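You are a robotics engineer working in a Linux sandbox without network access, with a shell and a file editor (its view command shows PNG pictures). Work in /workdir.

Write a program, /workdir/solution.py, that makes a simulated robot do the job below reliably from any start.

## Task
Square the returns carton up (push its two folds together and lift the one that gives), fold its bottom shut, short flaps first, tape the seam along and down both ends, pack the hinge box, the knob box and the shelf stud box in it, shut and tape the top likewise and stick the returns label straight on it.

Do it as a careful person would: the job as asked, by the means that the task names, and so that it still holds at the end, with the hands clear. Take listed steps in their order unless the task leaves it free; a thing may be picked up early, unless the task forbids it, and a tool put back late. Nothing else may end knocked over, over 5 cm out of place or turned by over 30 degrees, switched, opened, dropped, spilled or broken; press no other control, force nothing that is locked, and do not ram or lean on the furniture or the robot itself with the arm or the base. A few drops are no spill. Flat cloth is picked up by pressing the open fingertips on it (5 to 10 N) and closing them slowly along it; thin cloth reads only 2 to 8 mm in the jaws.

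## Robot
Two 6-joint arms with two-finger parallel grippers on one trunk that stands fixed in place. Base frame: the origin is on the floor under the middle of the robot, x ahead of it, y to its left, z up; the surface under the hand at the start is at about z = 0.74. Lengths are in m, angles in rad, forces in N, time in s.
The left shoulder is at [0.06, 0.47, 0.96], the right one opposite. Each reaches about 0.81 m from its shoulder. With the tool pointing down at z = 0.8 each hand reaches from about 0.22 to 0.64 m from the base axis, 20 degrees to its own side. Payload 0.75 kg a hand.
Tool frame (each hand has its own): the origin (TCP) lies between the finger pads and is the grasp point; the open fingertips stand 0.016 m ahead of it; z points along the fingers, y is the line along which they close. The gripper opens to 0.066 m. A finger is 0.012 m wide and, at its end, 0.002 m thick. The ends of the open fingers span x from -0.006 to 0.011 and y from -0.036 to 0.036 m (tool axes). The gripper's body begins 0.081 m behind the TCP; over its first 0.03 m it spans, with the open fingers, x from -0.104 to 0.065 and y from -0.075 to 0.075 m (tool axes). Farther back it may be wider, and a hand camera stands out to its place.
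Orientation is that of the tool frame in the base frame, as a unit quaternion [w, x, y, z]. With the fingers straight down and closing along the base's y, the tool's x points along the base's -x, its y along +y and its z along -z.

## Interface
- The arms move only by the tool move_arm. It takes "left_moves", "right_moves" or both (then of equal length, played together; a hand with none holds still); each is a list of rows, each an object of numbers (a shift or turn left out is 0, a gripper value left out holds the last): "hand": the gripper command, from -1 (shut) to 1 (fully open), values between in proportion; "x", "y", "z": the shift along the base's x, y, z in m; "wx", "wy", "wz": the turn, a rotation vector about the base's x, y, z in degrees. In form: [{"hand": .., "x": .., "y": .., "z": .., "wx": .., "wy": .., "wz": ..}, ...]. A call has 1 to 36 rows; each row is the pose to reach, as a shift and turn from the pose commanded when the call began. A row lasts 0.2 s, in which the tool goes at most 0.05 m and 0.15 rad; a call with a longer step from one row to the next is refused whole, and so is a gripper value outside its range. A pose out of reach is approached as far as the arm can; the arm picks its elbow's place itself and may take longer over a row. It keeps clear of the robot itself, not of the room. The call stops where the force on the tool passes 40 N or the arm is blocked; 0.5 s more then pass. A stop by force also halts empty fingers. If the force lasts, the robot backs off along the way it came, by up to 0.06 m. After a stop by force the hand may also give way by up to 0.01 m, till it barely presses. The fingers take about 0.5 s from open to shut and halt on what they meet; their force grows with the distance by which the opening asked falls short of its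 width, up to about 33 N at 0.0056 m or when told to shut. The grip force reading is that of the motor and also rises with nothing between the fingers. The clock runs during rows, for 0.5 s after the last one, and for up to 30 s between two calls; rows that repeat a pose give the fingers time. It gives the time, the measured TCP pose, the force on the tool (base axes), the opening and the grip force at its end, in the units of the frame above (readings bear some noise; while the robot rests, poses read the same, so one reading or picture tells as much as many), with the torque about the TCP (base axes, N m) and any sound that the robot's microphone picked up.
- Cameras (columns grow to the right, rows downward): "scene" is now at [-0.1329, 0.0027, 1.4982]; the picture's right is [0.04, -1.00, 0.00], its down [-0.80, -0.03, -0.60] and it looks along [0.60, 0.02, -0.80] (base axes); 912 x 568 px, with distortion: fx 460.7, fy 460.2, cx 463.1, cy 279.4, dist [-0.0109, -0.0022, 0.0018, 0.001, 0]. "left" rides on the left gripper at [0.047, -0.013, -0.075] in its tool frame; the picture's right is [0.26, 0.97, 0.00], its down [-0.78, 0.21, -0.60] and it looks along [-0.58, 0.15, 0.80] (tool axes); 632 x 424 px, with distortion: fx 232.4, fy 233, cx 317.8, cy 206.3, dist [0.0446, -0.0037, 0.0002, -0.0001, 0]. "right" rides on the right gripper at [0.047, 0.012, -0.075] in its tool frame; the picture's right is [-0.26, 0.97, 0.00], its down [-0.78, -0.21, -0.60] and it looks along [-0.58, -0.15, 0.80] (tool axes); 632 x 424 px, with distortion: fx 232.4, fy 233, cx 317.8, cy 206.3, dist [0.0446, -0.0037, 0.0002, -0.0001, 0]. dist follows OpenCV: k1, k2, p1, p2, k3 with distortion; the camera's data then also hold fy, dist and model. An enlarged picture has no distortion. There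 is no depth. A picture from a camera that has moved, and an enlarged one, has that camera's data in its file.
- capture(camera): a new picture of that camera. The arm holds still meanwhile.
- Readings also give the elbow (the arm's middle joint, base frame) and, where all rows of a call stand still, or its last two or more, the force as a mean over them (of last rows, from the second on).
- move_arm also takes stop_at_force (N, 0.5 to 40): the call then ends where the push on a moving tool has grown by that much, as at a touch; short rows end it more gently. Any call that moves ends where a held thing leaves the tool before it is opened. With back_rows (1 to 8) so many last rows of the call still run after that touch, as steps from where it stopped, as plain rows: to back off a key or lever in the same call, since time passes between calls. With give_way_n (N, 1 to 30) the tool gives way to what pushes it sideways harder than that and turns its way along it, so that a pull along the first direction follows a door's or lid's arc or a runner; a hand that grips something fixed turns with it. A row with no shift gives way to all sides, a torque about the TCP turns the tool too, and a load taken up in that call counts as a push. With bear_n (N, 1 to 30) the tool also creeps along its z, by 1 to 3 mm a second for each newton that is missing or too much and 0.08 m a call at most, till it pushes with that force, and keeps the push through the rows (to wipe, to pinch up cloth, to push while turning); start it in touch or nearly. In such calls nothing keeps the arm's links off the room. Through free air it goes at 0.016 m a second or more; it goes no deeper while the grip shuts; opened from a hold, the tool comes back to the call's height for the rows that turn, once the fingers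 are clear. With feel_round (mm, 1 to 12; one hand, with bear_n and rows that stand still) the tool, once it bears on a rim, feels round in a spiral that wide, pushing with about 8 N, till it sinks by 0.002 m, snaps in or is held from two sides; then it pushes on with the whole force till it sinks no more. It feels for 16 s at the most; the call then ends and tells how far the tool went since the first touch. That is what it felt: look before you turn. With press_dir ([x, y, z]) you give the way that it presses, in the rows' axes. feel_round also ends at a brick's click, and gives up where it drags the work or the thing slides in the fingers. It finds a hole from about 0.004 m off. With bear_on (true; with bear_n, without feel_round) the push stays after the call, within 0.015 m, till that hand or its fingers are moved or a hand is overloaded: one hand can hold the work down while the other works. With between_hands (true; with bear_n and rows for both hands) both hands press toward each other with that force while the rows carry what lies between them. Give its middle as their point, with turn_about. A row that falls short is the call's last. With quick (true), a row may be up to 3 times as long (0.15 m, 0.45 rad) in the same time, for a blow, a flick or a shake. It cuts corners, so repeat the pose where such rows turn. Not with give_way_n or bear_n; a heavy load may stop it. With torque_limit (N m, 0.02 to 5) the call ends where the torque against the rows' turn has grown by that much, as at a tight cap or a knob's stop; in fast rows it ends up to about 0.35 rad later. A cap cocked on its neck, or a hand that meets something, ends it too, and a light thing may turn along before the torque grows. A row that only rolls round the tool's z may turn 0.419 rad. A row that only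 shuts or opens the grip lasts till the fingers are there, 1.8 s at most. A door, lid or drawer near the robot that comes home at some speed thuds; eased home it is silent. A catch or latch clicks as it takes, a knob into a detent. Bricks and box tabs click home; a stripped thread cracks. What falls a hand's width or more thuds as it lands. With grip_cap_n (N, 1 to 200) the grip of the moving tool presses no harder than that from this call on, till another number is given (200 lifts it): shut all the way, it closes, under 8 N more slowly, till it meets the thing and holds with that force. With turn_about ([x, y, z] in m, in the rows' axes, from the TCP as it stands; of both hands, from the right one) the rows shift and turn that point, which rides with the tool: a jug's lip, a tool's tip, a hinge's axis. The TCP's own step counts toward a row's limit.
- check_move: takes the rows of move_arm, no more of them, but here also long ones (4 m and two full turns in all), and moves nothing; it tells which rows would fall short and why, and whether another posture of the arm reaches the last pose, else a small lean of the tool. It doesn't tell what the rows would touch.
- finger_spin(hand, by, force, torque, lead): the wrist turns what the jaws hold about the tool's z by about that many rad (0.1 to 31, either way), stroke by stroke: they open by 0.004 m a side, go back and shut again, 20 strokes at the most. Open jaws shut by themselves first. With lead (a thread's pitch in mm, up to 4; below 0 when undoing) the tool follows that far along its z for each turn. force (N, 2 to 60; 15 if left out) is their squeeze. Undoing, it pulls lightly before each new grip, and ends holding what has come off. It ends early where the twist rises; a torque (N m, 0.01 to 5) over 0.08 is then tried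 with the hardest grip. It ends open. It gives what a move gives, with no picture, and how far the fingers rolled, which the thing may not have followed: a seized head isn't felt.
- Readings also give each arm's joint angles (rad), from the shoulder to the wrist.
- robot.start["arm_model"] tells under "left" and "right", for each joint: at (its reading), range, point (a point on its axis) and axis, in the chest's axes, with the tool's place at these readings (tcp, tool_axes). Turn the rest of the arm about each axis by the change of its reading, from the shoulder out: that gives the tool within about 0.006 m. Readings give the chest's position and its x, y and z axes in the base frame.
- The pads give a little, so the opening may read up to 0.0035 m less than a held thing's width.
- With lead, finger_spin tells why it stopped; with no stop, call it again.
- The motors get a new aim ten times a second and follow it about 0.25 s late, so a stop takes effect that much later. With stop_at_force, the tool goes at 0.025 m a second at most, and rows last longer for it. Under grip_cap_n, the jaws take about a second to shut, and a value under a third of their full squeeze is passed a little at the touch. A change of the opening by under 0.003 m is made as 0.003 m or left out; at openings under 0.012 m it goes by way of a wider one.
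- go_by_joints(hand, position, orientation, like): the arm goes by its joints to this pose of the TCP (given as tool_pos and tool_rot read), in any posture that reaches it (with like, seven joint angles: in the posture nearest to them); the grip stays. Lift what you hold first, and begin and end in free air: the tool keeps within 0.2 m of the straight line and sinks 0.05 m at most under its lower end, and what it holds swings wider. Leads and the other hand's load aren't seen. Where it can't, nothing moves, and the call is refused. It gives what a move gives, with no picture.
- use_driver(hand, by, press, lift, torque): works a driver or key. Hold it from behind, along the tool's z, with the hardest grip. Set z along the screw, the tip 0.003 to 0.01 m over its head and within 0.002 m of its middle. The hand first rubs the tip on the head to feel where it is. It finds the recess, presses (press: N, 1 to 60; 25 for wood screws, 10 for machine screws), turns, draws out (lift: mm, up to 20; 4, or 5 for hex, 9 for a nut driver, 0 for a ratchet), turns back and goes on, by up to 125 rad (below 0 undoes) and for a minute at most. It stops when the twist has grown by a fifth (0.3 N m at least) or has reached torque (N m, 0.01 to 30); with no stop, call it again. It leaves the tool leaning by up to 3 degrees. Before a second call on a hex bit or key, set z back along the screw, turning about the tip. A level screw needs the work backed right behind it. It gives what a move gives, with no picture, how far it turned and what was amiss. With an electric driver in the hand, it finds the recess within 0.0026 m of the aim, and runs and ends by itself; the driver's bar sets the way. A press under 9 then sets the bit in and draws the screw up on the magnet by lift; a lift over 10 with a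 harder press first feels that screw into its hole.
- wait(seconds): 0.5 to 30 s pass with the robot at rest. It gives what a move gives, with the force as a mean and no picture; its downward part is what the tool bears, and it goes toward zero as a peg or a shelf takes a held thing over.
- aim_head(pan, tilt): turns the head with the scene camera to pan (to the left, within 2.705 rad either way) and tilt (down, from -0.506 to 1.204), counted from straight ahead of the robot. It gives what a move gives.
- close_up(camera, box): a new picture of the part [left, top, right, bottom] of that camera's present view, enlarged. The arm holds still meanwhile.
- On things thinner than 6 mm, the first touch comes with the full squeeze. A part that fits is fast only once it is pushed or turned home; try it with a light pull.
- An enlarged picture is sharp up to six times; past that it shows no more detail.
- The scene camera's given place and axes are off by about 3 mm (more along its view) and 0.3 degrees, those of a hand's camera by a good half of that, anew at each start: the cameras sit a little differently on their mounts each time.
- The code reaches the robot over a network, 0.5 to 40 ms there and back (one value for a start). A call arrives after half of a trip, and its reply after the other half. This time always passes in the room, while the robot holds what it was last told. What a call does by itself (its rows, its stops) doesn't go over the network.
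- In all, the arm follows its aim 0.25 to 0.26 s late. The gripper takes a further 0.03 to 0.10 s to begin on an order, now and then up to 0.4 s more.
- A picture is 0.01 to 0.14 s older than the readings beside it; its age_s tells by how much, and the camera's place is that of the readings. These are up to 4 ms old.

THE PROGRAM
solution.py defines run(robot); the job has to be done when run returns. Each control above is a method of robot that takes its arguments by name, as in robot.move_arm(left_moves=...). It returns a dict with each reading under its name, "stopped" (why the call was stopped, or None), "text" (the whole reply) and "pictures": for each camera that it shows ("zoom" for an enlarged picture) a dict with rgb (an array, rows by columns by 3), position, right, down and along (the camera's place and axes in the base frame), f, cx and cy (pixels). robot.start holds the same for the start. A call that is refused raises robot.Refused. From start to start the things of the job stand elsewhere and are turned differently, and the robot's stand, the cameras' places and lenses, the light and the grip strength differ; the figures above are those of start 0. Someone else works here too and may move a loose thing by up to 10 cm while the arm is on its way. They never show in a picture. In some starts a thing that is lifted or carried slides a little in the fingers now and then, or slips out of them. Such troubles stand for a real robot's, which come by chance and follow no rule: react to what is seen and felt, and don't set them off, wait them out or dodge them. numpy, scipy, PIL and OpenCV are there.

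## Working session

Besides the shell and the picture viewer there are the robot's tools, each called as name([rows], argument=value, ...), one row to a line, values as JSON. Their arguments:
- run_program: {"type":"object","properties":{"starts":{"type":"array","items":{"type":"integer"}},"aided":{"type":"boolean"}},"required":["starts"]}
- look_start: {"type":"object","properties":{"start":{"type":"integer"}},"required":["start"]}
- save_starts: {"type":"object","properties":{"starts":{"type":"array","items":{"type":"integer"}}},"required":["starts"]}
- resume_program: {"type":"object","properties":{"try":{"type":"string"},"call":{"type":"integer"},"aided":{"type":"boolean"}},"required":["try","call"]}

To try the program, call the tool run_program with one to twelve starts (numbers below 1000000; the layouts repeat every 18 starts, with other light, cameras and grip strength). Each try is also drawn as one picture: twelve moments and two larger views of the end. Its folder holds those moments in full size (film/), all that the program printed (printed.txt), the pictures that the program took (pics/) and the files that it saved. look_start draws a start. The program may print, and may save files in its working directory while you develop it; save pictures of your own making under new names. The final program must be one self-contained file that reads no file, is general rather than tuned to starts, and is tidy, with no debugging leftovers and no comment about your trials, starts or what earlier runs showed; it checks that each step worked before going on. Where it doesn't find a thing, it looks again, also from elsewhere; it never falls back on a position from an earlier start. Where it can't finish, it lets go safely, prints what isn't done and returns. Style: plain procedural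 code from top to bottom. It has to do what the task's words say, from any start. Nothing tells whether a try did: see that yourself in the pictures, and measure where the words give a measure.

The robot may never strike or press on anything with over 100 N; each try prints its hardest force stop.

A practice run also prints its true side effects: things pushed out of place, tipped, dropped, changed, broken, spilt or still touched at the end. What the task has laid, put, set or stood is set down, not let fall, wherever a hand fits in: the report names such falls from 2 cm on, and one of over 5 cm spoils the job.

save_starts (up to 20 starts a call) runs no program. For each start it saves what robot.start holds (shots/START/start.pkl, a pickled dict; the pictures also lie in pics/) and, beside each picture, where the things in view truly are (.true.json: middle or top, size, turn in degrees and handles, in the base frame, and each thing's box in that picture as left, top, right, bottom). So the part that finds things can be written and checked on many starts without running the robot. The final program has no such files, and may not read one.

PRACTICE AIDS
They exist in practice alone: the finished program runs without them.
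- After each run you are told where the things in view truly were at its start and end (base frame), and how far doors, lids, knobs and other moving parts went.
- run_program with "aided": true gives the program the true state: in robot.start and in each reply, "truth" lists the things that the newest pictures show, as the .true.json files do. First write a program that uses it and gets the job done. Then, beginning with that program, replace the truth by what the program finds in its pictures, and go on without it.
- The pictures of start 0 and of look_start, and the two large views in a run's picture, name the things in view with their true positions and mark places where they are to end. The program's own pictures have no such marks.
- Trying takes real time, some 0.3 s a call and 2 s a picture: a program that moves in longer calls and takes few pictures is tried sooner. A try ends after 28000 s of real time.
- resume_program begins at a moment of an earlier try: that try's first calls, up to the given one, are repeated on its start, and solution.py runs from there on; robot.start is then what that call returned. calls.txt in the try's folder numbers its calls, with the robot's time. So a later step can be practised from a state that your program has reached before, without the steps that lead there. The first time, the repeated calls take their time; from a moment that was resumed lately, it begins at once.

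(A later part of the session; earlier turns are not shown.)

```bash
cd /workdir && cat src/b_vision.py
```

```text
# -------------------------------------------------------------- the things

BOXES = {'hinge box': ('green', 0.1, 0.052, 0.038), 'knob box': ('yellow', 0.08, 0.045, 0.038),
         'shelf stud box': ('red', 0.065, 0.042, 0.028)}
# Where each goes in the carton, along its seam and over its floor, so that the short flaps can swing past them.
PACKING = (('hinge box', 0.028, 0), ('knob box', -0.034, 0), ('shelf stud box', 0.003, 0.038))
LABEL_LONG, LABEL_WIDE, LABEL_HEIGHT = 0.114, 0.076, TABLE + 0.075

# The carton: half its outer length and width, its flaps, and the height of its middle either way up.
HALF_LONG, HALF_WIDE, FLAP = 0.1135, 0.0785, 0.075
BOTTOM_UP, UPRIGHT = TABLE + 0.126, TABLE + 0.052

# The tape gun in its own axes: toward the nose, toward the top of the roll, along the roll's axle.
ROLLER, ROLL, GUN_GRIP = vec(0.1415, -0.0505, 0), vec(0.036, 0.0085, 0), vec(-0.046, -0.0175, 0)
GUN_END, GUN_HALF, GUN_SAG = vec(-0.13, -0.0175, 0), 0.029, 0.015
GUN_AS_TAKEN = vec(-0.044, 0.0175, -0.007), np.diag([-1.0, 1, -1])
ROLLING_TWIST, WALL_TWIST = 0.52, 0.68
NOSE = ROLLER + vec(0, -0.01, -GUN_HALF)


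def cuboid(centre, R, size):
    return centre + (vec(*np.ndindex(2, 2, 2)) - 0.5) * size @ R.T


def drum(centre, radius, length):
    return np.array([centre + heading(a) * radius + Z * length * s for a in range(0, 360, 24) for s in (-0.5, 0.5)])


def gun_parts():
    roll = drum(ROLL, 0.054, 0.05)
    return {'roll': roll, 'roller': drum(ROLLER, 0.012, 2 * GUN_HALF), 'tape': np.vstack([roll, drum(ROLLER, 0.012, 0.05)]),
            'hub': drum(ROLL, 0.037, 0), 'handle': cuboid(vec(-0.0915, -0.0175, 0), np.eye(3), vec(0.123, 0.018, 0.034))}


def panels(middle, u, e, t, flaps, far_flaps):
    """Walls and flaps of the carton: its long walls run along u, its short ones along e and its tube along t.

    The flaps at the end that t points to, and those at the other, are bent inward by these angles,
    in the order: long at -e, long at +e, short at -u, short at +u.
    """
    walls = [(-e * HALF_WIDE, u * HALF_LONG), (e * HALF_WIDE, u * HALF_LONG),
             (-u * HALF_LONG, e * HALF_WIDE), (u * HALF_LONG, e * HALF_WIDE)]
    parts = []
    for i, (out, along) in enumerate(walls):
        inward = unit(along * (out @ along) / (along @ along) - out)
        parts.append([middle + out + along * a + t * b for a in (-1, 1) for b in (-0.05, 0.05)])
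        for end, angle in ((t, flaps[i]), (-t, far_flaps[i])):
            reach = (end * cos(angle) + inward * sin(angle)) * FLAP
            parts.append([middle + out + end * 0.05 + along * a + reach * b for a in (-0.97, 0.97) for b in (0, 1)])
    return np.array(parts)


def lying_panels(x, y, yaw, skew):
    """The carton on its front wall, with (x, y) under its middle."""
    u = heading(yaw)
    e = u * cos(skew) + Z * sin(skew)
    return panels(vec(x, y, TABLE + 0.004 + 0.075 * e[2]), u, e, heading(yaw + 90), [0] * 4, [0] * 4)


def standing_panels(z, x, y, yaw, skew, *flaps):
    return panels(vec(x, y, z), heading(yaw), heading(yaw + skew), Z, flaps, [0 if z == BOTTOM_UP else 90] * 4)


# ------------------------------------------------------------------ seeing

def project(picture, points):
    d = np.asarray(points) - picture['position']
    depth = np.maximum(d @ picture['along'], 0.01)
    x, y = d @ picture['right'] / depth, d @ picture['down'] / depth
    if 'dist' in picture:
        r2 = np.minimum(x * x + y * y, 4)
        bulge = 1 + picture['dist'][0] * r2 + picture['dist'][1] * r2 * r2
        x, y = x * bulge, y * bulge
    return np.stack([picture['cx'] + picture['f'] * x, picture['cy'] + picture['f'] * y], -1)


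def on_level(picture, pixel, z):
    """Where a pixel's ray meets the height z, lens distortion aside."""
    ray = (picture['along'] + picture['right'] * (pixel[0] - picture['cx']) / picture['f']
           + picture['down'] * (pixel[1] - picture['cy']) / picture['f'])
    return picture['position'] + ray * (z - picture['position'][2]) / min(ray[2], -0.01)


def sample(picture, layer, points):
    where = project(picture, points).astype(np.float32)
    return cv2.remap(layer.astype(np.float32), where[..., 0], where[..., 1], cv2.INTER_LINEAR)


def log_colour(picture):
    return np.log(cv2.GaussianBlur(picture['rgb'].astype(np.float32), (0, 0), 0.9) + 4)


def wood_colour(picture, points):
    """The middling colour of the brighter half of these points of the table."""
    seen = sample(picture, log_colour(picture), points).reshape(-1, 3)
    seen = seen[(seen[:, 0] > seen[:, 2]) & (seen.min(1) > 2)]
    if len(seen) < 50:
        raise RuntimeError('the table is not in view')
    return np.median(seen[seen.mean(1) >= np.median(seen.mean(1))], axis=0)


def sort_colours(picture, wood):
    """Adds masks of the colours, judged against the table's wood so that the light does not matter."""
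    r, g, b = np.moveaxis(log_colour(picture) - wood, -1, 0)
    red, yellow = r - g, g - b
    picture.update(
        green=(red < -0.3) & (yellow > -0.2), yellow=(yellow > 0.35) & (yellow - 2.6 * red > 0.1),
        red=(red > 0.36) & (yellow < 0.3), blue=(red < -0.3) & (yellow < -0.42),
        orange=(red > 0.17) & (yellow > 0.27) & (yellow - 2.6 * red < 0.1),
        card=(red > 0.05) & (red < 0.42) & (yellow > -0.03), wood=(np.abs(red) <= 0.05) & (np.abs(yellow) < 0.11),
        white=(yellow < -0.11) & (red > -0.3) & (g > -0.25), dark=(yellow < -0.1) & (red > -0.3) & (g < -0.55))
    return picture


def view_axes(picture):
    return np.column_stack([picture[key] for key in ('right', 'down', 'along')])


def shifted_view(picture, position, R):
    return dict(picture, position=position, right=R[:, 0], down=R[:, 1], along=R[:, 2])


def true_view(picture, camera):
    """The picture with its camera where that truly is."""
    position, R = vec(*picture['position']), view_axes(picture)
    if camera == 'scene':
        return shifted_view(picture, position + R @ S['eye offsets'][:3], R @ Rotation.from_rotvec(S['eye offsets'][3:]).as_matrix())
    (read, as_if, _), (at, has, _) = as_read(camera), measured(camera)
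    return shifted_view(picture, at + has @ as_if.T @ (position - read), has @ as_if.T @ R)


def look(camera='scene'):
    """A picture with its colours sorted. A camera's first one has to show the table, to learn the wood's colour."""
    S[camera + ' view'] = picture = true_view(call('capture', camera=camera)['pictures'][camera], camera)
    if camera + ' wood' not in S:
        middle, half = (vec(0.47, -0.11, 0), (0.13, 0.49)) if camera == 'scene' else (measured(camera)[0], (0.15, 0.15))
        grid = np.stack(np.meshgrid(*[np.arange(-h, h, 0.005) for h in half], 0), -1)[:, :, 0]
        S[camera + ' wood'] = wood_colour(picture, at_height(middle, TABLE) + grid)
    return sort_colours(picture, S[camera + ' wood'])


def look_close(point, size):
    """An enlarged view from the head of a region that is about size high."""
    view = S['scene view']
    height, width = view['rgb'].shape[:2]
    half = min(view['f'] * size / 2 / ((point - view['position']) @ view['along']), height / 2 - 1)
    half = vec(half * width / height, half)
    centre = np.clip(project(view, point), half, vec(width, height) - half)
    reply = call('close_up', camera='scene', box=np.r_[centre - half, centre + half].astype(int).tolist())
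    picture = true_view(reply['pictures']['zoom'], 'scene')
    picture.update(rgb=cv2.resize(picture['rgb'], None, fx=0.5, fy=0.5, interpolation=cv2.INTER_AREA),
                   f=picture['f'] / 2, cx=picture['cx'] / 2 - 0.25, cy=picture['cy'] / 2 - 0.25)
    return sort_colours(picture, S['scene wood'])


def morph(mask, operation, size):
    return cv2.morphologyEx(mask.astype(np.uint8), operation, np.ones((size, size), np.uint8)) > 0


def patches(mask, most=4):
    """The largest connected parts of a mask."""
    count, labels, stats, _ = cv2.connectedComponentsWithStats(mask.astype(np.uint8))
    return [labels == i + 1 for i in np.argsort(-stats[1:, cv2.CC_STAT_AREA])[:most]
            if stats[i + 1, cv2.CC_STAT_AREA] >= 30]


def hull(mask):
    outline = cv2.convexHull(cv2.findNonZero(mask.astype(np.uint8)))
    return cv2.fillConvexPoly(np.zeros(mask.shape, np.uint8), outline, 1) > 0


def middle_of(mask):
    return np.argwhere(mask).mean(0)[::-1]


def find_fingertip(picture, pose, side):
    """The pixel at which an open finger's dark tip shows, near where the pose puts it; None if it doesn't stand out."""
    p, R = pose[0], pose[1] * vec(1, side, 1)
    pixel, mm = project(picture, p + R @ FINGERTIP), picture['f'] / ((p - picture['position']) @ picture['along']) / 1000
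    dark = np.clip((S['scene wood'][0] - log_colour(picture)[..., 0] - 0.5) / 0.55, 0, 1).astype(np.float32)
    finger, size, slack = draw(picture, [p + FINGER_END @ R.T]) > 0, int(12 * mm), int(25 * mm)
    column, row = pixel.astype(int)
    if not (0 <= row < dark.shape[0] and 0 <= column < dark.shape[1]):
        return None
    near = np.linalg.norm(np.indices(dark.shape).T - (row, column), axis=-1).T < 11 * mm
    inside, around = finger & near, morph(finger, cv2.MORPH_DILATE, int(5 * mm) | 1) & ~finger & near
    cut = lambda layer, half: np.pad(layer.astype(np.float32), half)[row:row + 2 * half, column:column + 2 * half]
    contrast = cv2.matchTemplate(cut(dark, size + slack), cut(inside / inside.sum() - around / around.sum(), size), cv2.TM_CCORR)
    _, best, _, place = cv2.minMaxLoc(contrast)
    return pixel + place - slack if best > 0.62 else None


def draw(picture, parts):
    """The silhouette of convex parts, each given by its corners."""
    canvas = np.zeros(picture['rgb'].shape[:2], np.uint8)
    for corners in (project(picture, parts) * 16).astype(np.int32):
        cv2.fillConvexPoly(canvas, cv2.convexHull(corners), 1, cv2.LINE_8, 4)
    return canvas


def fit(picture, layers, guesses, steps, stiffness=0.0):
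    """Fits shapes to masks. A layer is (mask, pixels that tell nothing, parts as a function of the values).

    Gives the best values and how well shapes and masks then overlap, from 0 to 1. A value that strays by its
    step from the first guess costs its stiffness, as a share of the masks' area.
    """
    weights = [np.where(mask, 1, np.where(hidden, 0, -1)).astype(np.float32) for mask, hidden, _ in layers]
    area = max(sum(mask.sum() for mask, _, _ in layers), 1)
    steps, first = vec(*steps), vec(*guesses[0])

    def cost(values):
        cover = 0
        for weight, (_, _, parts) in zip(weights, layers):
            canvas = draw(picture, parts(*values))
            x, y, w, h = cv2.boundingRect(canvas)
            cover += np.sum(weight[y:y + h, x:x + w] * canvas[y:y + h, x:x + w])
        return np.sum(stiffness * ((values - first) / steps) ** 2) - cover / area

    values = min((vec(*guess) for guess in guesses), key=cost)
    for scale in (1, -0.5, 0.25):
        simplex = np.vstack([values, values + np.diag(steps * scale)])
        values = minimize(cost, values, method='Nelder-Mead',
                          options=dict(initial_simplex=simplex, maxfev=40 * len(values), fatol=2e-4, xatol=1e3)).x
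    drawn = [draw(picture, parts(*values)) > 0 for _, _, parts in layers]
    both = sum((shape & mask).sum() for shape, (mask, _, _) in zip(drawn, layers))
    either = sum((np.where(hidden, False, shape) | mask).sum() for shape, (mask, hidden, _) in zip(drawn, layers))
    return values, both / max(either, 1)


def on_table(point):
    return S['near edge'] - 0.04 < point[0] < 0.9 and -0.95 < point[1] < S['left edge'] + 0.02


def find_cuboid(picture, candidates, hidden, size, z):
    """Middle and yaw of the level cuboid that fits one of the masks; None if none fits."""
    parts = lambda x, y, yaw: [cuboid(vec(x, y, z), turn(Z, yaw), size)]
    for mask in map(hull, candidates):
        x, y, _ = on_level(picture, middle_of(mask), z)
        if on_table((x, y)) and 0.45 < mask.sum() / max(draw(picture, parts(x, y, 45)).sum(), 1) < 1.6:
            values, match = fit(picture, [(mask, hidden, parts)],
                                [(x, y, yaw) for yaw in range(-90, 90, 12)], (0.005, 0.005, 8))
            if match > 0.7:
                return vec(values[0], values[1], z), wrap(values[2], 180)


def box_masks(picture, name):
    """Patches of a box's colour, joined across the white panels on it."""
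    gap = int(picture['f'] * 0.012 / (picture['position'][2] - TABLE)) | 1
    return patches(morph(picture[BOXES[name][0]], cv2.MORPH_CLOSE, gap), 8)


def find_box(picture, name):
    size = vec(*BOXES[name][1:])
    return find_cuboid(picture, box_masks(picture, name), picture['dark'], size, TABLE + size[2] / 2)


def label_masks(picture):
    """White patches that dark surrounds."""
    around = morph(picture['dark'], cv2.MORPH_DILATE, 7)
    return [mask for mask in patches(morph(picture['white'], cv2.MORPH_OPEN, 4), 16)
            if np.mean(around[morph(hull(mask), cv2.MORPH_GRADIENT, 3)]) > 0.6]


def find_label(picture):
    """The label on its feeder: its middle, and the heading from its free end to the other."""
    return find_cuboid(picture, label_masks(picture), False, vec(LABEL_LONG, LABEL_WIDE, 0), LABEL_HEIGHT)


def find_held_label(picture, pinch, yaw):
    """The label that sticks out from the fingers at pinch: the middle of its pinched end, and its heading."""
    def parts(x, y, yaw, droop):
        along = heading(yaw) * cos(droop) - Z * sin(droop)
        return [[vec(x, y, pinch[2]) + along * a * LABEL_LONG + heading(yaw + 90) * b * LABEL_WIDE
                 for a in (0, 1) for b in (-0.5, 0.5)]]

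    near = draw(picture, parts(*pinch[:2], yaw, 25)) > 0
    paper = [mask for mask in patches(morph(picture['white'], cv2.MORPH_OPEN, 3), 8) if near[mask].mean() > 0.3]
    if paper:
        values, match = fit(picture, [(hull(np.any(paper, axis=0)), picture['dark'], parts)],
                            [(*pinch[:2], yaw, 25)], (0.006, 0.006, 5, 8), vec(0.001, 0, 0, 0.001))
        return match > 0.7 and (vec(*values[:2], pinch[2]), values[2])


def lying_gun(x, y, yaw, face):
    """Middle and axes of the gun on the table; face is 1 with the roll to the left of the handle, else -1."""
    return vec(x, y, TABLE + GUN_HALF), turn(Z, yaw) @ np.diag([1, face, face])


def find_gun(picture):
    """The lying tape gun as (x, y, yaw, face), from its blue handle and its hub or, where the plate hides that, its tape."""
    parts, spots = gun_parts(), {}
    for colour in ('blue', 'orange'):
        found = [(mask, on_level(picture, middle_of(mask), TABLE + 0.04))
                 for mask in patches(morph(picture[colour], cv2.MORPH_OPEN, 3), 8)]
        spots[colour] = [(mask, spot) for mask, spot in found if on_table(spot + X * 0.05)][:4]
    for face, colour, head, lift, hidden in ((1, 'blue', 'hub', 0.054, False), (-1, 'orange', 'tape', 0.025, ~picture['wood'])):
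        def placed(part, lift):
            return lambda x, y, yaw: [vec(x, y, TABLE + lift) + parts[part] @ lying_gun(x, y, yaw, face)[1].T]

        best = 0.66 + 0.04 * face, None
        for (mask, front), (handle, back) in ((a, b) for a in spots[colour] for b in spots['blue']):
            if 0.08 < np.linalg.norm(front - back) < 0.2:
                yaws = bearing(front - back) - face * vec(11.5, 0, -10)
                values, match = fit(picture, [(hull(mask), hidden, placed(head, lift)),
                                              (hull(handle), picture['dark'], placed('handle', 0.025 + 0.004 * face))],
                                    [(*(back + heading(yaw + 11 * face) * 0.093)[:2], yaw) for yaw in yaws], (0.005, 0.005, 3))
                best = max(best, (match, (*values, face)), key=lambda found: found[0])
        if best[1]:
            return best[1]


def find_hanging_gun(picture, middle, R):
    """Where the roller of the gun in the hand is, and the gun's axes as it has swung; None if it is not there."""
    def pose(slip, aside, swing, tilt):
        swung = R @ turn(Y, swing) @ turn(Z, tilt)
        return middle + R @ (GUN_GRIP + X * slip + Z * aside) - swung @ GUN_GRIP, swung

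    placed = lambda part: lambda *values: [pose(*values)[0] + part @ pose(*values)[1].T]
    layers = []
    for colour, part in (('blue', gun_parts()['handle']), ('orange', gun_parts()['tape'])):
        near = morph(draw(picture, placed(part)(0, 0, 0, 0)), cv2.MORPH_DILATE, 15)
        found = [mask for mask in patches(morph(picture[colour], cv2.MORPH_OPEN, 3), 8) if near[mask].mean() > 0.3]
        if not found:
            return None
        layers.append((np.any(found, axis=0), picture['dark'], placed(part)))
    values, match = fit(picture, layers, [(0, 0, swing, 0) for swing in (0, -20, -10, 10, 20)], (0.01, 0.005, 4, 3),
                        vec(0.005, 0, 0, 0.004))
    middle, swung = pose(*values)
    return (middle + swung @ ROLLER, R @ turn(Y, values[2])) if match > 0.5 else None


def find_tape(picture, O, yaw):
    """The places along the seam that are seen to be bare, and whether tape runs down the near wall."""
    u, n = heading(yaw), heading(yaw + 90)

    def bare(point, run):
        points = np.array([[point + run * a + n * b for a in (-0.004, 0, 0.004)] for b in np.linspace(-0.018, 0.018, 10)])
        tape, card = (sample(picture, mask, points).sum() for mask in (picture['orange'], picture['card'] & ~picture['orange']))
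        return card > max(tape, 4)

    gaps = [along for along in np.linspace(-0.099, 0.099, 10) if bare(lid(O) + u * along, u)]
    return gaps, not any(bare(lid(O) - u * HALF_LONG - Z * down, Z) for down in (0.016, 0.037))


def find_table(picture):
    """The table's near and left edges, the leaflet on it as blocks, and the leaflet's brown drawings as shapes."""
    xs, ys = np.arange(0.2, 1.1, 0.005), np.arange(-0.95, 0.8, 0.005)
    grid = np.stack(np.meshgrid(xs, ys, TABLE, indexing='ij'), -1)[:, :, 0]
    wood = patches(morph(sample(picture, picture['wood'] | picture['card'], grid) > 0.5, cv2.MORPH_OPEN, 5), 1)
    if not wood:
        return None
    rows, columns = wood[0].any(1), wood[0].any(0)
    near = np.median(xs[wood[0].argmax(0)][columns])
    left = np.median(ys[::-1][wood[0][:, ::-1].argmax(1)][rows])
    paper = (sample(picture, picture['white'], grid) > 0.5) & morph(hull(wood[0]), cv2.MORPH_ERODE, 5)
    blocks, drawings = [], np.zeros((0, 4, 3))
    for sheet in patches(morph(paper, cv2.MORPH_CLOSE, 3), 1):
        sheet = hull(sheet)
        across = np.flatnonzero(sheet.any(0))
        if len(across) > 50:
            inner = across[len(across) // 4:-len(across) // 4]
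            slope, x0 = np.polyfit(ys[inner], xs[sheet.argmax(0)[inner]], 1)
            foot = ys[across][xs[sheet.argmax(0)[across]] < x0 + slope * ys[across] + 0.03]
            yaw = -np.degrees(np.arctan(slope))
            middle = vec(x0 + slope * foot.mean(), foot.mean(), 0)
            blocks = [block(middle + heading(yaw) * (0.1 + back), yaw, 0.2, np.ptp(foot) + 0.02, TABLE + top)
                      for back, top in ((0, 0.06), (0.02, 0.13), (0.045, 0.2), (0.07, 0.27))]
            drawings = (grid[sheet & (sample(picture, picture['card'], grid) > 0.5)][:, None]
                        + 0.006 * vec((1, 1, 0), (1, -1, 0), (-1, 1, 0), (-1, -1, 0)))
    return near, left, blocks, drawings


def find_carton(picture, parts, guess, steps, stiffness=0.0):
    """Fits the carton to the card in view; the first values are x, y and yaw."""
    drawings = draw(picture, S['drawings']) > 0
    card = patches(morph(picture['card'] & ~drawings, cv2.MORPH_OPEN, 3), 6)
    near = morph(draw(picture, parts(*guess)), cv2.MORPH_DILATE, 9)
    card = [mask for i, mask in enumerate(card) if i == 0 or near[mask].mean() > 0.7]
    if not card:
        return vec(*guess), 0
    card = np.any(card, axis=0)
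    shift = on_level(picture, middle_of(card), 0.83) - on_level(picture, middle_of(near), 0.83) if near.any() else 0 * X
    guesses = [guess] + [(guess[0] + shift[0] * k, guess[1] + shift[1] * k, guess[2] + yaw, *guess[3:])
                         for yaw in sorted(range(-75, 91, 15), key=abs) for k in (0.5, 1)]
    beside = picture['wood'] | picture['white'] & ~hull(card)
    return fit(picture, [(card, ~beside, parts)], guesses, steps, stiffness)
```

```bash
cd /workdir && cat src/e_find.py; cat s.sh; ./b.sh; nproc
```

```text
# ---------------------------------------------------------- keeping track

def face(pan, tilt=0.9):
    if S.get('gaze') != (pan, tilt):
        call('aim_head', pan=pan, tilt=tilt)
        S['gaze'] = pan, tilt
    return look()


def search(what, finder):
    """Looks for a thing from the head; if need be with the empty hands out of the way and from other angles."""
    found = finder(face(-0.1))
    if found:
        return found
    stand_clear([hand for hand in HANDS if not S['busy'][hand]])
    for gaze in ((-0.1, 0.95), (-0.5, 0.9), (0.3, 0.9), (-0.1, 0.7)):
        found = finder(face(*gaze))
        if found:
            face(-0.1)
            return found
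    raise RuntimeError('I cannot find ' + what)


def see(what, finder, place):
    """Finds a thing in an enlarged view of where it was, else by a search."""
    if what in S:
        found = finder(look_close(place(S[what]), 0.3))
        if found and np.linalg.norm(place(found) - place(S[what])) < 0.06:
            S[what] = found
            return found
    found = search('the ' + what, finder)
    S[what] = finder(look_close(place(found), 0.3)) or found
    return S[what]


def box_block(name, centre, yaw):
    return block(centre, yaw, *BOXES[name][1:3], TABLE + BOXES[name][3])


def see_box(name):
    """Finds a box from the head or, where something hides it, with the left hand's camera."""
    try:
        see(name, lambda picture: find_box(picture, name), lambda found: found[0])
    except RuntimeError:
        S[name] = peer_for_box(name)
    S['blocks'][name] = [box_block(name, *S[name])]
    return S[name]


def peer_for_box(name):
    last = [S[name][0]] if name in S else []
    for spot in last + [vec(x, y, 0) for y in (0.3, 0.1, -0.1) for x in (0.3, 0.5)]:
        way = unit((spot - shoulder('left')) * FLAT)
        pose = raised('left', tip_at(at_height(spot, 0.96) - way * 0.06, leaning(way, 10), 1), 0.01)
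        if ease('left', [pose], obstacles())[0] > 0:
            travel(left=pose, exact=False)
            found = find_box(look('left'), name)
            if found:
                return found
    raise RuntimeError('I cannot find the ' + name)


def see_label():
    centre, yaw = see('label', find_label, lambda found: found[0])
    S['blocks']['feeder'] = [block(centre + heading(yaw) * 0.026, yaw, 0.12, 0.118, LABEL_HEIGHT),
                             block(centre, yaw, LABEL_LONG, LABEL_WIDE, LABEL_HEIGHT)]
    return centre, yaw


def see_gun():
    found = see('tape gun', find_gun, lambda found: lying_gun(*found)[0])
    middle, R = lying_gun(*found)
    S['blocks']['gun'] = [block(middle + R @ spot, found[2], length, width, TABLE + 0.058) for spot, length, width in (
        (ROLL, 0.1, 0.1), (vec(-0.09, -0.0175, 0), 0.13, 0.024), (vec(0.11, -0.035, 0), 0.09, 0.06))]
    return found


def note_carton(O, yaw, shape):
    """Notes where the carton is; shape holds the corners of its panels for a carton over the origin along x."""
    size = np.ptp(shape, axis=(0, 1))
    S['carton'], S['carton shape'] = (O, yaw), shape
    S['blocks']['carton'] = [block(O, yaw, size[0], size[1], shape[..., 2].max() + 0.004)]


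def see_carton(parts, z, rest=(), steps=(), stiffness=0.0):
    """Finds the carton by a model of it; gives the model's values after x, y and yaw."""
    O, yaw = S['carton']

    def finder(picture):
        values, match = find_carton(picture, parts, (O[0], O[1], yaw, *rest), (0.01, 0.01, 4, *steps), stiffness)
        return match > 0.82 and list(values)

    x, y, yaw, *rest = finder(look_close(at_height(O, z + 0.03), 0.46)) or search('the carton', finder)
    note_carton(vec(x, y, z), yaw, parts(0, 0, 0, *rest))
    return rest


def approach(left=None, right=None):
    """Brings the hands up to the carton as it was last seen, and makes sure that it has not been moved meanwhile."""
    travel(left, right)
    (O, yaw), shape = S['carton'], S['carton shape']
    (x, y, now), match = find_carton(look_close(O + Z * 0.03, 0.46), lambda x, y, yaw: shape @ turn(Z, yaw).T + (x, y, 0),
                                     (O[0], O[1], yaw), (0.01, 0.01, 4))
    if match > 0.82 and (np.hypot(x - O[0], y - O[1]) > 0.016 or abs(now - yaw) > 8):
        note_carton(vec(x, y, O[2]), now, shape)
        raise RuntimeError('the carton has been moved')


def see_flat():
    see_carton(lambda x, y, yaw: lying_panels(x, y, yaw, 2), TABLE)
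    return S['carton']


def see_tube(skew):
    """Finds the carton on its feet with all flaps open; gives the angle between its walls and its short flaps' bends."""
    skew, *flaps = see_carton(lambda *values: standing_panels(BOTTOM_UP, *values), BOTTOM_UP, (skew, 0, 0, 0, 0),
                              (8, 10, 10, 10, 10), vec(0, 0, 0, 0, 1, 1, 1, 1) * 0.001)
    return skew, flaps[2:]


def see_standing():
    """Finds the squared carton, whose upper flaps stand about as noted (long ones, short ones)."""
    z, (long, short) = S['carton'][0][2], S['flaps']
    if min(long, short) >= 90:
        see_carton(lambda x, y, yaw: standing_panels(z, x, y, yaw, 90, 90, 90, 90, 90), z)
    else:
        see_carton(lambda x, y, yaw, *flaps: standing_panels(z, x, y, yaw, 90, *flaps), z, (long, long, short, short),
                   (10, 10, 10, 10), vec(0, 0, 0, 1, 1, 1, 1) * 0.001)
    return S['carton']


def survey():
    stand_clear()
    S['near edge'], S['left edge'], S['blocks']['leaflet'], S['drawings'] = search('the table', find_table)
    see_label()
    see_gun()
    for name in BOXES:
        see_box(name)
    card = search('the carton', lambda picture: patches(morph(picture['card'], cv2.MORPH_OPEN, 3), 1))[0]
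    S['carton'] = on_level(S['scene view'], middle_of(card), TABLE), -90
    see_flat()
    see_flat()


def adopt(offsets):
    S['eye offsets'] = offsets[:6]
    for hand, (azimuth, upper, elbow, *wrist) in zip(HANDS, offsets[6:].reshape(2, 6)):
        S['joint offsets'][hand] = vec(azimuth, upper, upper + elbow, *wrist)


def calibrate():
    """Shows the fingertips to the head in many poses, and finds from that how its camera and the joints are off."""
    adopt(np.zeros(18))
    sightings = []
    for stance in ((0.38, 0.4, -70, 10, 0), (0.36, 0.34, 30, 10, 0), (0.36, 0.36, -120, 35, 0), (0.46, 0.3, -130, 20, -60),
                   (0.46, 0.16, -100, 35, 0), (0.42, 0.1, -120, 40, -45), (0.42, 0.1, -90, 60, 0), (0.36, 0.1, -90, 65, 80),
                   (0.4, 0.1, -60, 45, 45), (0.36, 0.1, -90, 15, 0)):
        poses = {hand: showing(hand, *stance) for hand in HANDS if ease(hand, [showing(hand, *stance)], obstacles())[0] > 0.01}
        if poses:
            travel(**poses, exact=False)
        for hand in poses:
            picture = look_close(as_read(hand)[0], 0.2)
            for side in (1, -1):
                pixel = find_fingertip(picture, as_read(hand), side)
                if pixel is not None:
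                    camera = {key: picture[key] for key in ('position', 'right', 'down', 'along', 'f', 'cx', 'cy')}
                    sightings.append((hand, as_read(hand), side, camera, pixel))
    require(min(sum(seen[0] == hand for seen in sightings) for hand in HANDS) > 4, 'I cannot see my fingertips')
    usual = np.r_[0.003, 0.003, 0.007, np.radians([0.3, 0.3, 0.3] + [0.4, 0.4, 0.4, 2, 2, 3] * 2)]

    def misfit(shares):
        adopt(shares * usual)
        misses = []
        for hand, pose, side, camera, pixel in sightings:
            p, R, _ = offset(hand, pose)
            miss = (project(true_view(camera, 'scene'), p + R @ (FINGERTIP * (1, side, 1))) - pixel) / camera['f'] / 0.002
            misses.append(miss / np.sqrt(1 + np.linalg.norm(miss) / 2))
        return np.concatenate(misses + [shares])

    adopt(least_squares(misfit, np.zeros(18), max_nfev=15).x * usual)


def get_bearings():
    persist(survey)
    persist(calibrate)
    persist(survey)
    plan_work()
#!/bin/bash
# s.sh run... : short log
cd /workdir; for r in "$@"; do for d in runs/${r}*; do echo "== $d"; grep -vE '^    #|^  File|^    [~^]|^    [a-z_]*[( ]|^   (choose|sight|gun|took|calibration|label)|^      box|^   C\[' $d/log.txt | grep -vE "${SKIP:-^$}" | sed 's/  */ /g; s/ real=[0-9]*//; s/ t\[[^]]*\]//; s/\. / /g; s/\.\]/]/g; s/\[ /[/g; s/^ carton/ c/' | cut -c1-${W:-110} | tail -${N:-60}; done; done
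built
2
```

run_program(starts=[0,1,2,4,5,6], aided=true)

```text
start 0: the program ran to its end; ended at 850 s after 648 calls; force stops 3, the hardest at 62 N; side effects: none; picture: runs/114_start0/film.png
truly, at the start (base frame, m): returns carton middle [0.375, -0.132, 0.742], turned -90.0 degrees; hinge box middle [0.338, 0.208, 0.759], turned -56.0 degrees; returns carton inside top [0.331, -0.133, 0.818], turned -90.0 degrees; knob box middle [0.325, 0.058, 0.759], turned 24.0 degrees; shelf stud box middle [0.531, 0.038, 0.754], turned 117.0 degrees; returns label middle [0.523, 0.204, 0.815], turned -117.0 degrees; returns carton left wall middle [0.375, -0.097, 0.748], turned to 2.0 degrees (shut 90.0, open 0.0); returns carton left bottom flap middle [0.29, -0.098, 0.748], turned to 0.0 degrees (shut 90.0, open 0.0); returns carton front bottom flap middle [0.287, -0.133, 0.742], turned to 0.0 degrees (shut 90.0, open 0.0); label feeder middle [0.546, 0.193, 0.777], turned -117.0 degrees; returns carton left top flap middle [0.46, -0.097, 0.748], turned to 0.0 degrees (shut 90.0, open 0.0); returns carton front top flap middle [0.464, -0.132, 0.742], turned to 0.0 degrees (shut 90.0, open 0.0); returns carton back wall middle [0.376, -0.282, 0.751], turned to 178.0 degrees (shut 90.0, open 0.0); returns carton back bottom flap middle [0.288, -0.283, 0.751], turned to 0.0 degrees (shut 90.0, open 0.0); returns carton back top flap middle [0.465, -0.282, 0.751], turned to 0.0 degrees (shut 90.0, open 0.0)
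truly, at the end (base frame, m): returns carton middle [0.395, -0.083, 0.792], turned 180.0 degrees; hinge box middle [0.338, 0.208, 0.759], turned -56.0 degrees; knob box middle [0.416, 0.304, 0.759], turned -28.0 degrees; shelf stud box middle [0.597, 0.325, 0.754], turned 151.0 degrees; returns label middle [0.523, 0.204, 0.815], turned -117.0 degrees; blue tape gun middle [0.498, -0.54, 0.769], turned 10.0 degrees
truly, parts that move: returns carton left wall turns from 90 (shut) to 0 (open) degrees: 2 at the start, 2 to 135 on the way, 89.6 at the end; returns carton left bottom flap turns from 90 (shut) to 0 (open) degrees: 0 at the start, -8.2 to 151.7 on the way, 89.9 at the end; returns carton front bottom flap turns from 90 (shut) to 0 (open) degrees: 0 at the start, 0 to 90.4 on the way, 90.1 at the end; returns carton left top flap turns from 90 (shut) to 0 (open) degrees: 0 at the start, -1.5 to 9.4 on the way, 1.3 at the end; returns carton front top flap turns from 90 (shut) to 0 (open) degrees: 0 at the start, -0.2 to 11 on the way, 2.4 at the end; returns carton back wall turns from 90 (shut) to 0 (open) degrees: 178 at the start, 45 to 178 on the way, 90.4 at the end; returns carton back bottom flap turns from 90 (shut) to 0 (open) degrees: 0 at the start, -9.8 to 90.5 on the way, 90.2 at the end; returns carton back top flap turns from 90 (shut) to 0 (open) degrees: 0 at the start, -2.8 to 56.1 on the way, 28.8 at the end
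   STOP #584 stopped in row 13 (right hand): the force on the tool passed its limit at 40 N (the readings are from after the stop); the commanded pose
Trying again, because the carton has caught on something
   STOP #613 stopped in row 10 (right hand): the force on the tool passed its limit at 62 N (the readings are from after the stop); the commanded pose
Trying again, because the carton has caught on something
   STOP #641 stopped in row 13 (left hand): the force on the tool passed its limit at 55 N (the readings are from after the stop); the commanded pose 
Stopped, because the carton has caught on something. Not done: packing the boxes, folding its top shut, taping its top, labelling it.

start 1: the program ran to its end; ended at 1238 s after 993 calls; force stops 2, the hardest at 40 N; side effects: none; picture: runs/114_start1/film.png
truly, at the start (base frame, m): returns carton middle [0.434, -0.083, 0.742], turned -79.0 degrees; hinge box middle [0.262, 0.247, 0.759], turned 177.0 degrees; returns carton inside top [0.39, -0.092, 0.818], turned -79.0 degrees; knob box middle [0.282, 0.078, 0.759], turned 100.0 degrees; shelf stud box middle [0.428, 0.098, 0.754], turned -31.0 degrees; returns label middle [0.401, 0.24, 0.815], turned -64.0 degrees; returns carton left bottom flap middle [0.344, -0.065, 0.748], turned to 0.0 degrees (shut 90.0, open 0.0); returns carton front bottom flap middle [0.347, -0.1, 0.742], turned to 0.0 degrees (shut 90.0, open 0.0); returns carton left wall middle [0.427, -0.049, 0.748], turned to 2.0 degrees (shut 90.0, open 0.0); returns carton back bottom flap middle [0.375, -0.247, 0.751], turned to 0.0 degrees (shut 90.0, open 0.0); label feeder middle [0.424, 0.252, 0.777], turned -64.0 degrees; returns carton back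 wall middle [0.462, -0.23, 0.751], turned to 178.0 degrees (shut 90.0, open 0.0); returns carton left top flap middle [0.511, -0.032, 0.748], turned to 0.0 degrees (shut 90.0, open 0.0); returns carton front top flap middle [0.521, -0.066, 0.742], turned to 0.0 degrees (shut 90.0, open 0.0); returns carton back top flap middle [0.55, -0.213, 0.751], turned to 0.0 degrees (shut 90.0, open 0.0); leaflet middle [0.72, -0.114, 0.873], turned -78.0 degrees
truly, at the end (base frame, m): returns carton middle [0.307, -0.143, 0.792], turned -175.0 degrees; hinge box middle [0.331, -0.081, 0.766], turned -85.0 degrees; shelf stud box middle [0.306, -0.066, 0.797], turned -79.0 degrees; returns label middle [0.401, 0.24, 0.815], turned -64.0 degrees; blue tape gun middle [0.489, -0.544, 0.769], turned 17.0 degrees
truly, parts that move: returns carton left bottom flap turns from 90 (shut) to 0 (open) degrees: 0 at the start, -5.6 to 149.1 on the way, 89.7 at the end; returns carton front bottom flap turns from 90 (shut) to 0 (open) degrees: 0 at the start, -1.3 to 90.4 on the way, 90 at the end; returns carton left wall turns from 90 (shut) to 0 (open) degrees: 2 at the start, 2 to 135 on the way, 88.4 at the end; returns carton back bottom flap turns from 90 (shut) to 0 (open) degrees: 0 at the start, -10.6 to 90.4 on the way, 90 at the end; returns carton back wall turns from 90 (shut) to 0 (open) degrees: 178 at the start, 45 to 178 on the way, 91.6 at the end; returns carton left top flap turns from 90 (shut) to 0 (open) degrees: 0 at the start, -6.8 to 134.7 on the way, 81.5 at the end; returns carton front top flap turns from 90 (shut) to 0 (open) degrees: 0 at the start, -117.2 to 13.6 on the way, -4.2 at the end; returns carton back top flap turns from 90 (shut) to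 0 (open) degrees: 0 at the start, -101.5 to 40.6 on the way, 6 at the end
13.  0.] 1 hand 0.55
   MOVED #859 hinge box [13. 13.  0.] 1 hand 0.63
   MOVED #859 knob box [16. 12.  0.] 0 hand 0.61
Trying again, because the shelf stud box has landed on something
Trying again, because the carton has been moved
   STOP #964 stopped in row 1 (left hand): the force on the tool passed its limit at 40 N (the readings are from after the stop); the commanded pose i
Trying again, because the long flaps do not come down
   STOP #986 stopped in row 1 (left hand): the force on the tool passed its limit at 40 N (the readings are from after the stop); the commanded pose i
Stopped, because the long flaps do not come down. Not done: folding its top shut, taping its top, labelling it.

start 2: the program ran to its end; ended at 1423 s after 1279 calls; force stops 0; side effects: none; picture: runs/114_start2/film.png
truly, at the start (base frame, m): returns carton middle [0.482, -0.081, 0.742], turned -95.0 degrees; hinge box middle [0.424, 0.277, 0.759], turned 153.0 degrees; returns carton inside top [0.437, -0.078, 0.818], turned -95.0 degrees; knob box middle [0.405, 0.121, 0.759], turned -10.0 degrees; shelf stud box middle [0.553, 0.091, 0.754], turned 23.0 degrees; returns label middle [0.602, 0.258, 0.815], turned -66.0 degrees; returns carton back bottom flap middle [0.381, -0.223, 0.751], turned to 0.0 degrees (shut 90.0, open 0.0); returns carton front bottom flap middle [0.393, -0.074, 0.742], turned to 0.0 degrees (shut 90.0, open 0.0); returns carton left bottom flap middle [0.4, -0.039, 0.748], turned to 0.0 degrees (shut 90.0, open 0.0); returns carton back wall middle [0.469, -0.231, 0.751], turned to 178.0 degrees (shut 90.0, open 0.0); returns carton left wall middle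 [0.485, -0.046, 0.748], turned to 2.0 degrees (shut 90.0, open 0.0); label feeder middle [0.626, 0.268, 0.777], turned -66.0 degrees; returns carton back top flap middle [0.558, -0.238, 0.751], turned to 0.0 degrees (shut 90.0, open 0.0); returns carton left top flap middle [0.569, -0.053, 0.748], turned to 0.0 degrees (shut 90.0, open 0.0); returns carton front top flap middle [0.57, -0.088, 0.742], turned to 0.0 degrees (shut 90.0, open 0.0)
truly, at the end (base frame, m): returns carton middle [0.386, -0.096, 0.866], turned -33.0 degrees; hinge box middle [0.423, 0.339, 0.759], turned 29.0 degrees; returns carton inside top [0.428, -0.032, 0.911], turned -33.0 degrees; knob box middle [0.345, 0.418, 0.759], turned -149.0 degrees; shelf stud box middle [0.549, 0.402, 0.754], turned -60.0 degrees; returns label middle [0.602, 0.258, 0.815], turned -66.0 degrees; blue tape gun middle [0.494, -0.454, 0.769], turned 7.0 degrees
truly, parts that move: returns carton back bottom flap turns from 90 (shut) to 0 (open) degrees: 0 at the start, -8.9 to 90.4 on the way, 90.3 at the end; returns carton front bottom flap turns from 90 (shut) to 0 (open) degrees: 0 at the start, 0 to 90.4 on the way, 89.6 at the end; returns carton left bottom flap turns from 90 (shut) to 0 (open) degrees: 0 at the start, -10.3 to 150.9 on the way, 90.8 at the end; returns carton back wall turns from 90 (shut) to 0 (open) degrees: 178 at the start, 45 to 178 on the way, 90.4 at the end; returns carton left wall turns from 90 (shut) to 0 (open) degrees: 2 at the start, 2 to 135 on the way, 89.6 at the end; returns carton back top flap turns from 90 (shut) to 0 (open) degrees: 0 at the start, -0.6 to 6.3 on the way, 0.8 at the end; returns carton left top flap turns from 90 (shut) to 0 (open) degrees: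 0 at the start, -1.4 to 0 on the way, -1 at the end; returns carton front top flap turns from 90 (shut) to 0 (open) degrees: 0 at the start, -0.7 to 8.1 on the way, 1.2 at the end
Stopped, because the tape has gaps. Not done: taping its bottom, packing the boxes, folding its top shut, taping its top, labelling it.

start 4: the program ran to its end; ended at 220 s after 180 calls; force stops 1, the hardest at 41 N; side effects: none; picture: runs/114_start4/film.png
truly, at the start (base frame, m): hinge box middle [0.503, 0.21, 0.759], turned -86.0 degrees; returns carton inside top [0.389, -0.153, 0.818], turned -91.0 degrees; knob box middle [0.385, 0.104, 0.759], turned 10.0 degrees; shelf stud box middle [0.616, 0.061, 0.754], turned -178.0 degrees; returns label middle [0.605, 0.189, 0.815], turned -106.0 degrees; returns carton left bottom flap middle [0.349, -0.117, 0.748], turned to 0.0 degrees (shut 90.0, open 0.0); returns carton front bottom flap middle [0.345, -0.152, 0.742], turned to 0.0 degrees (shut 90.0, open 0.0); returns carton left wall middle [0.434, -0.118, 0.748], turned to 2.0 degrees (shut 90.0, open 0.0); returns carton back bottom flap middle [0.343, -0.302, 0.751], turned to 0.0 degrees (shut 90.0, open 0.0); returns carton left top flap middle [0.519, -0.12, 0.748], turned to 0.0 degrees (shut 90.0, open 0.0); returns carton front top flap middle [0.523, -0.155, 0.742], turned to 0.0 degrees (shut 90.0, open 0.0); returns carton back wall middle [0.432, -0.303, 0.751], turned to 178.0 degrees (shut 90.0, open 0.0); returns carton back top flap middle [0.52, -0.305, 0.751], turned to 0.0 degrees (shut 90.0, open 0.0)
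truly, at the end (base frame, m): returns carton middle [0.434, -0.154, 0.742], turned -91.0 degrees; hinge box middle [0.523, 0.324, 0.759], turned -62.0 degrees; returns carton inside top [0.389, -0.153, 0.818], turned -91.0 degrees; knob box middle [0.385, 0.3, 0.759], turned -150.0 degrees; shelf stud box middle [0.616, 0.061, 0.754], turned -178.0 degrees; returns label middle [0.605, 0.189, 0.815], turned -106.0 degrees; blue tape gun middle [0.516, -0.514, 0.769], turned 7.0 degrees; returns carton right wall middle [0.431, -0.339, 0.744], turned to 2.0 degrees (shut 90.0, open 0.0); returns carton back bottom flap middle [0.343, -0.302, 0.751], turned to 0.0 degrees (shut 90.0, open 0.0)
truly, parts that move: returns carton left bottom flap turns from 90 (shut) to 0 (open) degrees: 0 at the start, 0 to 0 on the way, 0 at the end; returns carton front bottom flap turns from 90 (shut) to 0 (open) degrees: 0 at the start, 0 to 0 on the way, 0 at the end; returns carton left wall turns from 90 (shut) to 0 (open) degrees: 2 at the start, 2 to 2 on the way, 2 at the end; returns carton back bottom flap turns from 90 (shut) to 0 (open) degrees: 0 at the start, 0 to 0 on the way, 0 at the end; returns carton left top flap turns from 90 (shut) to 0 (open) degrees: 0 at the start, 0 to 0 on the way, 0 at the end; returns carton front top flap turns from 90 (shut) to 0 (open) degrees: 0 at the start, 0 to 0 on the way, 0 at the end; returns carton back wall turns from 90 (shut) to 0 (open) degrees: 178 at the start, 178 to 178 on the way, 178 at the end; returns carton back top flap turns from 90 (shut) to 0 (open) degrees: 0 at the start, 0 to 0 on the way, 0 at the end
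   MOVED #104 knob box [67. -3.  0.] -1 hand 0.08
Trying again, because the knob box is not under the hand
   STOP #147 stopped in row 4 (left hand): the force on the tool passed its limit at 41 N (the readings are from after the stop); the commanded pose i
Trying again, because no hand can get at the shelf stud box
Trying again, because no hand can get at the shelf stud box
Stopped, because no hand can get at the shelf stud box. Not done: clearing the table, squaring the carton up, folding its bottom shut, taping its bott

start 5: the program ran to its end; ended at 1163 s after 924 calls; force stops 1, the hardest at 40 N; side effects: none; picture: runs/114_start5/film.png
truly, at the start (base frame, m): hinge box middle [0.448, 0.242, 0.759], turned 179.0 degrees; returns carton inside top [0.463, -0.145, 0.818], turned -100.0 degrees; knob box middle [0.351, 0.072, 0.759], turned 33.0 degrees; shelf stud box middle [0.526, 0.04, 0.754], turned 158.0 degrees; returns label middle [0.585, 0.174, 0.815], turned -97.0 degrees; returns carton left bottom flap middle [0.429, -0.103, 0.748], turned to 0.0 degrees (shut 90.0, open 0.0); returns carton front bottom flap middle [0.419, -0.137, 0.742], turned to 0.0 degrees (shut 90.0, open 0.0); returns carton back bottom flap middle [0.394, -0.285, 0.751], turned to 0.0 degrees (shut 90.0, open 0.0); returns carton left wall middle [0.513, -0.118, 0.748], turned to 2.0 degrees (shut 90.0, open 0.0); returns carton right bottom flap middle [0.392, -0.32, 0.744], turned to -0.0 degrees (shut 90.0, open 0.0); returns carton back wall middle [0.482, -0.3, 0.751], turned to 178.0 degrees (shut 90.0, open 0.0); returns carton left top flap middle [0.596, -0.132, 0.748], turned to 0.0 degrees (shut 90.0, open 0.0); returns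 carton front top flap middle [0.594, -0.167, 0.742], turned to 0.0 degrees (shut 90.0, open 0.0); returns carton back top flap middle [0.569, -0.315, 0.751], turned to 0.0 degrees (shut 90.0, open 0.0)
truly, at the end (base frame, m): returns carton middle [0.35, 0.139, 0.792], turned -18.0 degrees; hinge box middle [0.345, 0.038, 0.765], turned -111.0 degrees; knob box middle [0.292, 0.058, 0.765], turned -110.0 degrees; shelf stud box middle [0.322, 0.042, 0.797], turned -109.0 degrees; returns label middle [0.585, 0.174, 0.815], turned -97.0 degrees; blue tape gun middle [0.516, -0.56, 0.769], turned 37.0 degrees
truly, parts that move: returns carton left bottom flap turns from 90 (shut) to 0 (open) degrees: 0 at the start, -11.5 to 151.7 on the way, 89.7 at the end; returns carton front bottom flap turns from 90 (shut) to 0 (open) degrees: 0 at the start, -0.2 to 90.4 on the way, 90 at the end; returns carton back bottom flap turns from 90 (shut) to 0 (open) degrees: 0 at the start, -9.7 to 90.4 on the way, 90 at the end; returns carton left wall turns from 90 (shut) to 0 (open) degrees: 2 at the start, 2 to 135 on the way, 91 at the end; returns carton right bottom flap turns from 90 (shut) to 0 (open) degrees: -0 at the start, -7 to 150.8 on the way, 89.7 at the end; returns carton back wall turns from 90 (shut) to 0 (open) degrees: 178 at the start, 45 to 178 on the way, 89 at the end; returns carton left top flap turns from 90 (shut) to 0 (open) degrees: 0 at the start, -2.1 to 131 on the way, 76.8 at the end; returns carton front top flap turns from 90 (shut) to 0 (open) degrees: 0 at the start, -110.6 to 3.6 on the way, -15.1 at the end
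  15.  -1.] -1 hand 0.10
   MOVED #861 hinge box [-35.  -4.   0.] -1 hand 0.16
   MOVED #861 knob box [-34.  -2.   0.] -1 hand 0.17
   MOVED #861 shelf stud box [-35.  -3.   0.] -1 hand 0.14
Trying again, because the carton has been moved
   STOP #885 stopped in row 2 (left hand): the arm was blocked (hand on something outside); the commanded pose is now the measured one
Trying again, because the long flaps jam on the short ones
   STOP #917 stopped in row 2 (right hand): the force on the tool passed its limit at 40 N (the readings are from after the stop); the commanded pose 
Stopped, because the long flaps jam on the short ones. Not done: folding its top shut, taping its top, labelling it.

start 6: the program ran to its end; ended at 1135 s after 968 calls; force stops 0; side effects: none; picture: runs/114_start6/film.png
truly, at the start (base frame, m): returns carton middle [0.424, -0.061, 0.742], turned -84.0 degrees; hinge box middle [0.448, 0.281, 0.759], turned -33.0 degrees; returns carton inside top [0.38, -0.066, 0.818], turned -84.0 degrees; knob box middle [0.37, 0.113, 0.759], turned 163.0 degrees; shelf stud box middle [0.526, 0.162, 0.754], turned 54.0 degrees; returns label middle [0.557, 0.31, 0.815], turned -95.0 degrees; returns carton front bottom flap middle [0.336, -0.071, 0.742], turned to 0.0 degrees (shut 90.0, open 0.0); returns carton left bottom flap middle [0.336, -0.036, 0.748], turned to 0.0 degrees (shut 90.0, open 0.0); returns carton left wall middle [0.42, -0.026, 0.748], turned to 2.0 degrees (shut 90.0, open 0.0); returns carton back bottom flap middle [0.353, -0.22, 0.751], turned to 0.0 degrees (shut 90.0, open 0.0); label feeder middle [0.583, 0.308, 0.777], turned -95.0 degrees; returns carton back wall middle [0.441, -0.21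, 0.751], turned to 178.0 degrees (shut 90.0, open 0.0); returns carton left top flap middle [0.504, -0.017, 0.748], turned to 0.0 degrees (shut 90.0, open 0.0); returns carton front top flap middle [0.512, -0.051, 0.742], turned to 0.0 degrees (shut 90.0, open 0.0); returns carton back top flap middle [0.529, -0.2, 0.751], turned to 0.0 degrees (shut 90.0, open 0.0); blue tape gun middle [0.436, -0.401, 0.769], turned 14.0 degrees
truly, at the end (base frame, m): returns carton middle [0.389, -0.08, 0.792], turned 157.0 degrees; hinge box middle [0.447, -0.029, 0.766], turned -112.0 degrees; returns carton inside top [0.418, -0.009, 0.748], turned 157.0 degrees; knob box middle [0.387, -0.011, 0.765], turned -114.0 degrees; shelf stud box middle [0.578, 0.158, 0.754], turned 0.0 degrees; returns label middle [0.557, 0.31, 0.815], turned -95.0 degrees; blue tape gun middle [0.444, -0.414, 0.769], turned 15.0 degrees
truly, parts that move: returns carton front bottom flap turns from 90 (shut) to 0 (open) degrees: 0 at the start, -0.4 to 90.4 on the way, 90 at the end; returns carton left bottom flap turns from 90 (shut) to 0 (open) degrees: 0 at the start, -3.6 to 141.8 on the way, 89.7 at the end; returns carton left wall turns from 90 (shut) to 0 (open) degrees: 2 at the start, 2 to 135 on the way, 90.6 at the end; returns carton back bottom flap turns from 90 (shut) to 0 (open) degrees: 0 at the start, -7.1 to 90.3 on the way, 90.1 at the end; returns carton back wall turns from 90 (shut) to 0 (open) degrees: 178 at the start, 45 to 178 on the way, 89.4 at the end; returns carton left top flap turns from 90 (shut) to 0 (open) degrees: 0 at the start, -1.5 to 0 on the way, -1 at the end; returns carton front top flap turns from 90 (shut) to 0 (open) degrees: 0 at the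 start, -113 to 3.7 on the way, -62.4 at the end; returns carton back top flap turns from 90 (shut) to 0 (open) degrees: 0 at the start, -106.2 to 8.8 on the way, -58.2 at the end
   STOP #88 stopped in row 2 (left hand): the held thing left the tool; the commanded pose is now the measured one
Trying again, because the shelf stud box has slipped
   MOVED #891 returns carton [-14. -22.   0.] 0 hand 0.26
   MOVED #891 hinge box [-13. -22.   0.] -1 hand 0.20
   MOVED #891 knob box [-13. -22.   0.] 0 hand 0.21
Trying again, because the fingers have missed the shelf stud box
Trying again, because the fingers have missed the shelf stud box
Stopped, because the fingers have missed the shelf stud box. Not done: packing the boxes, folding its top shut, taping its top, labelling it.
```

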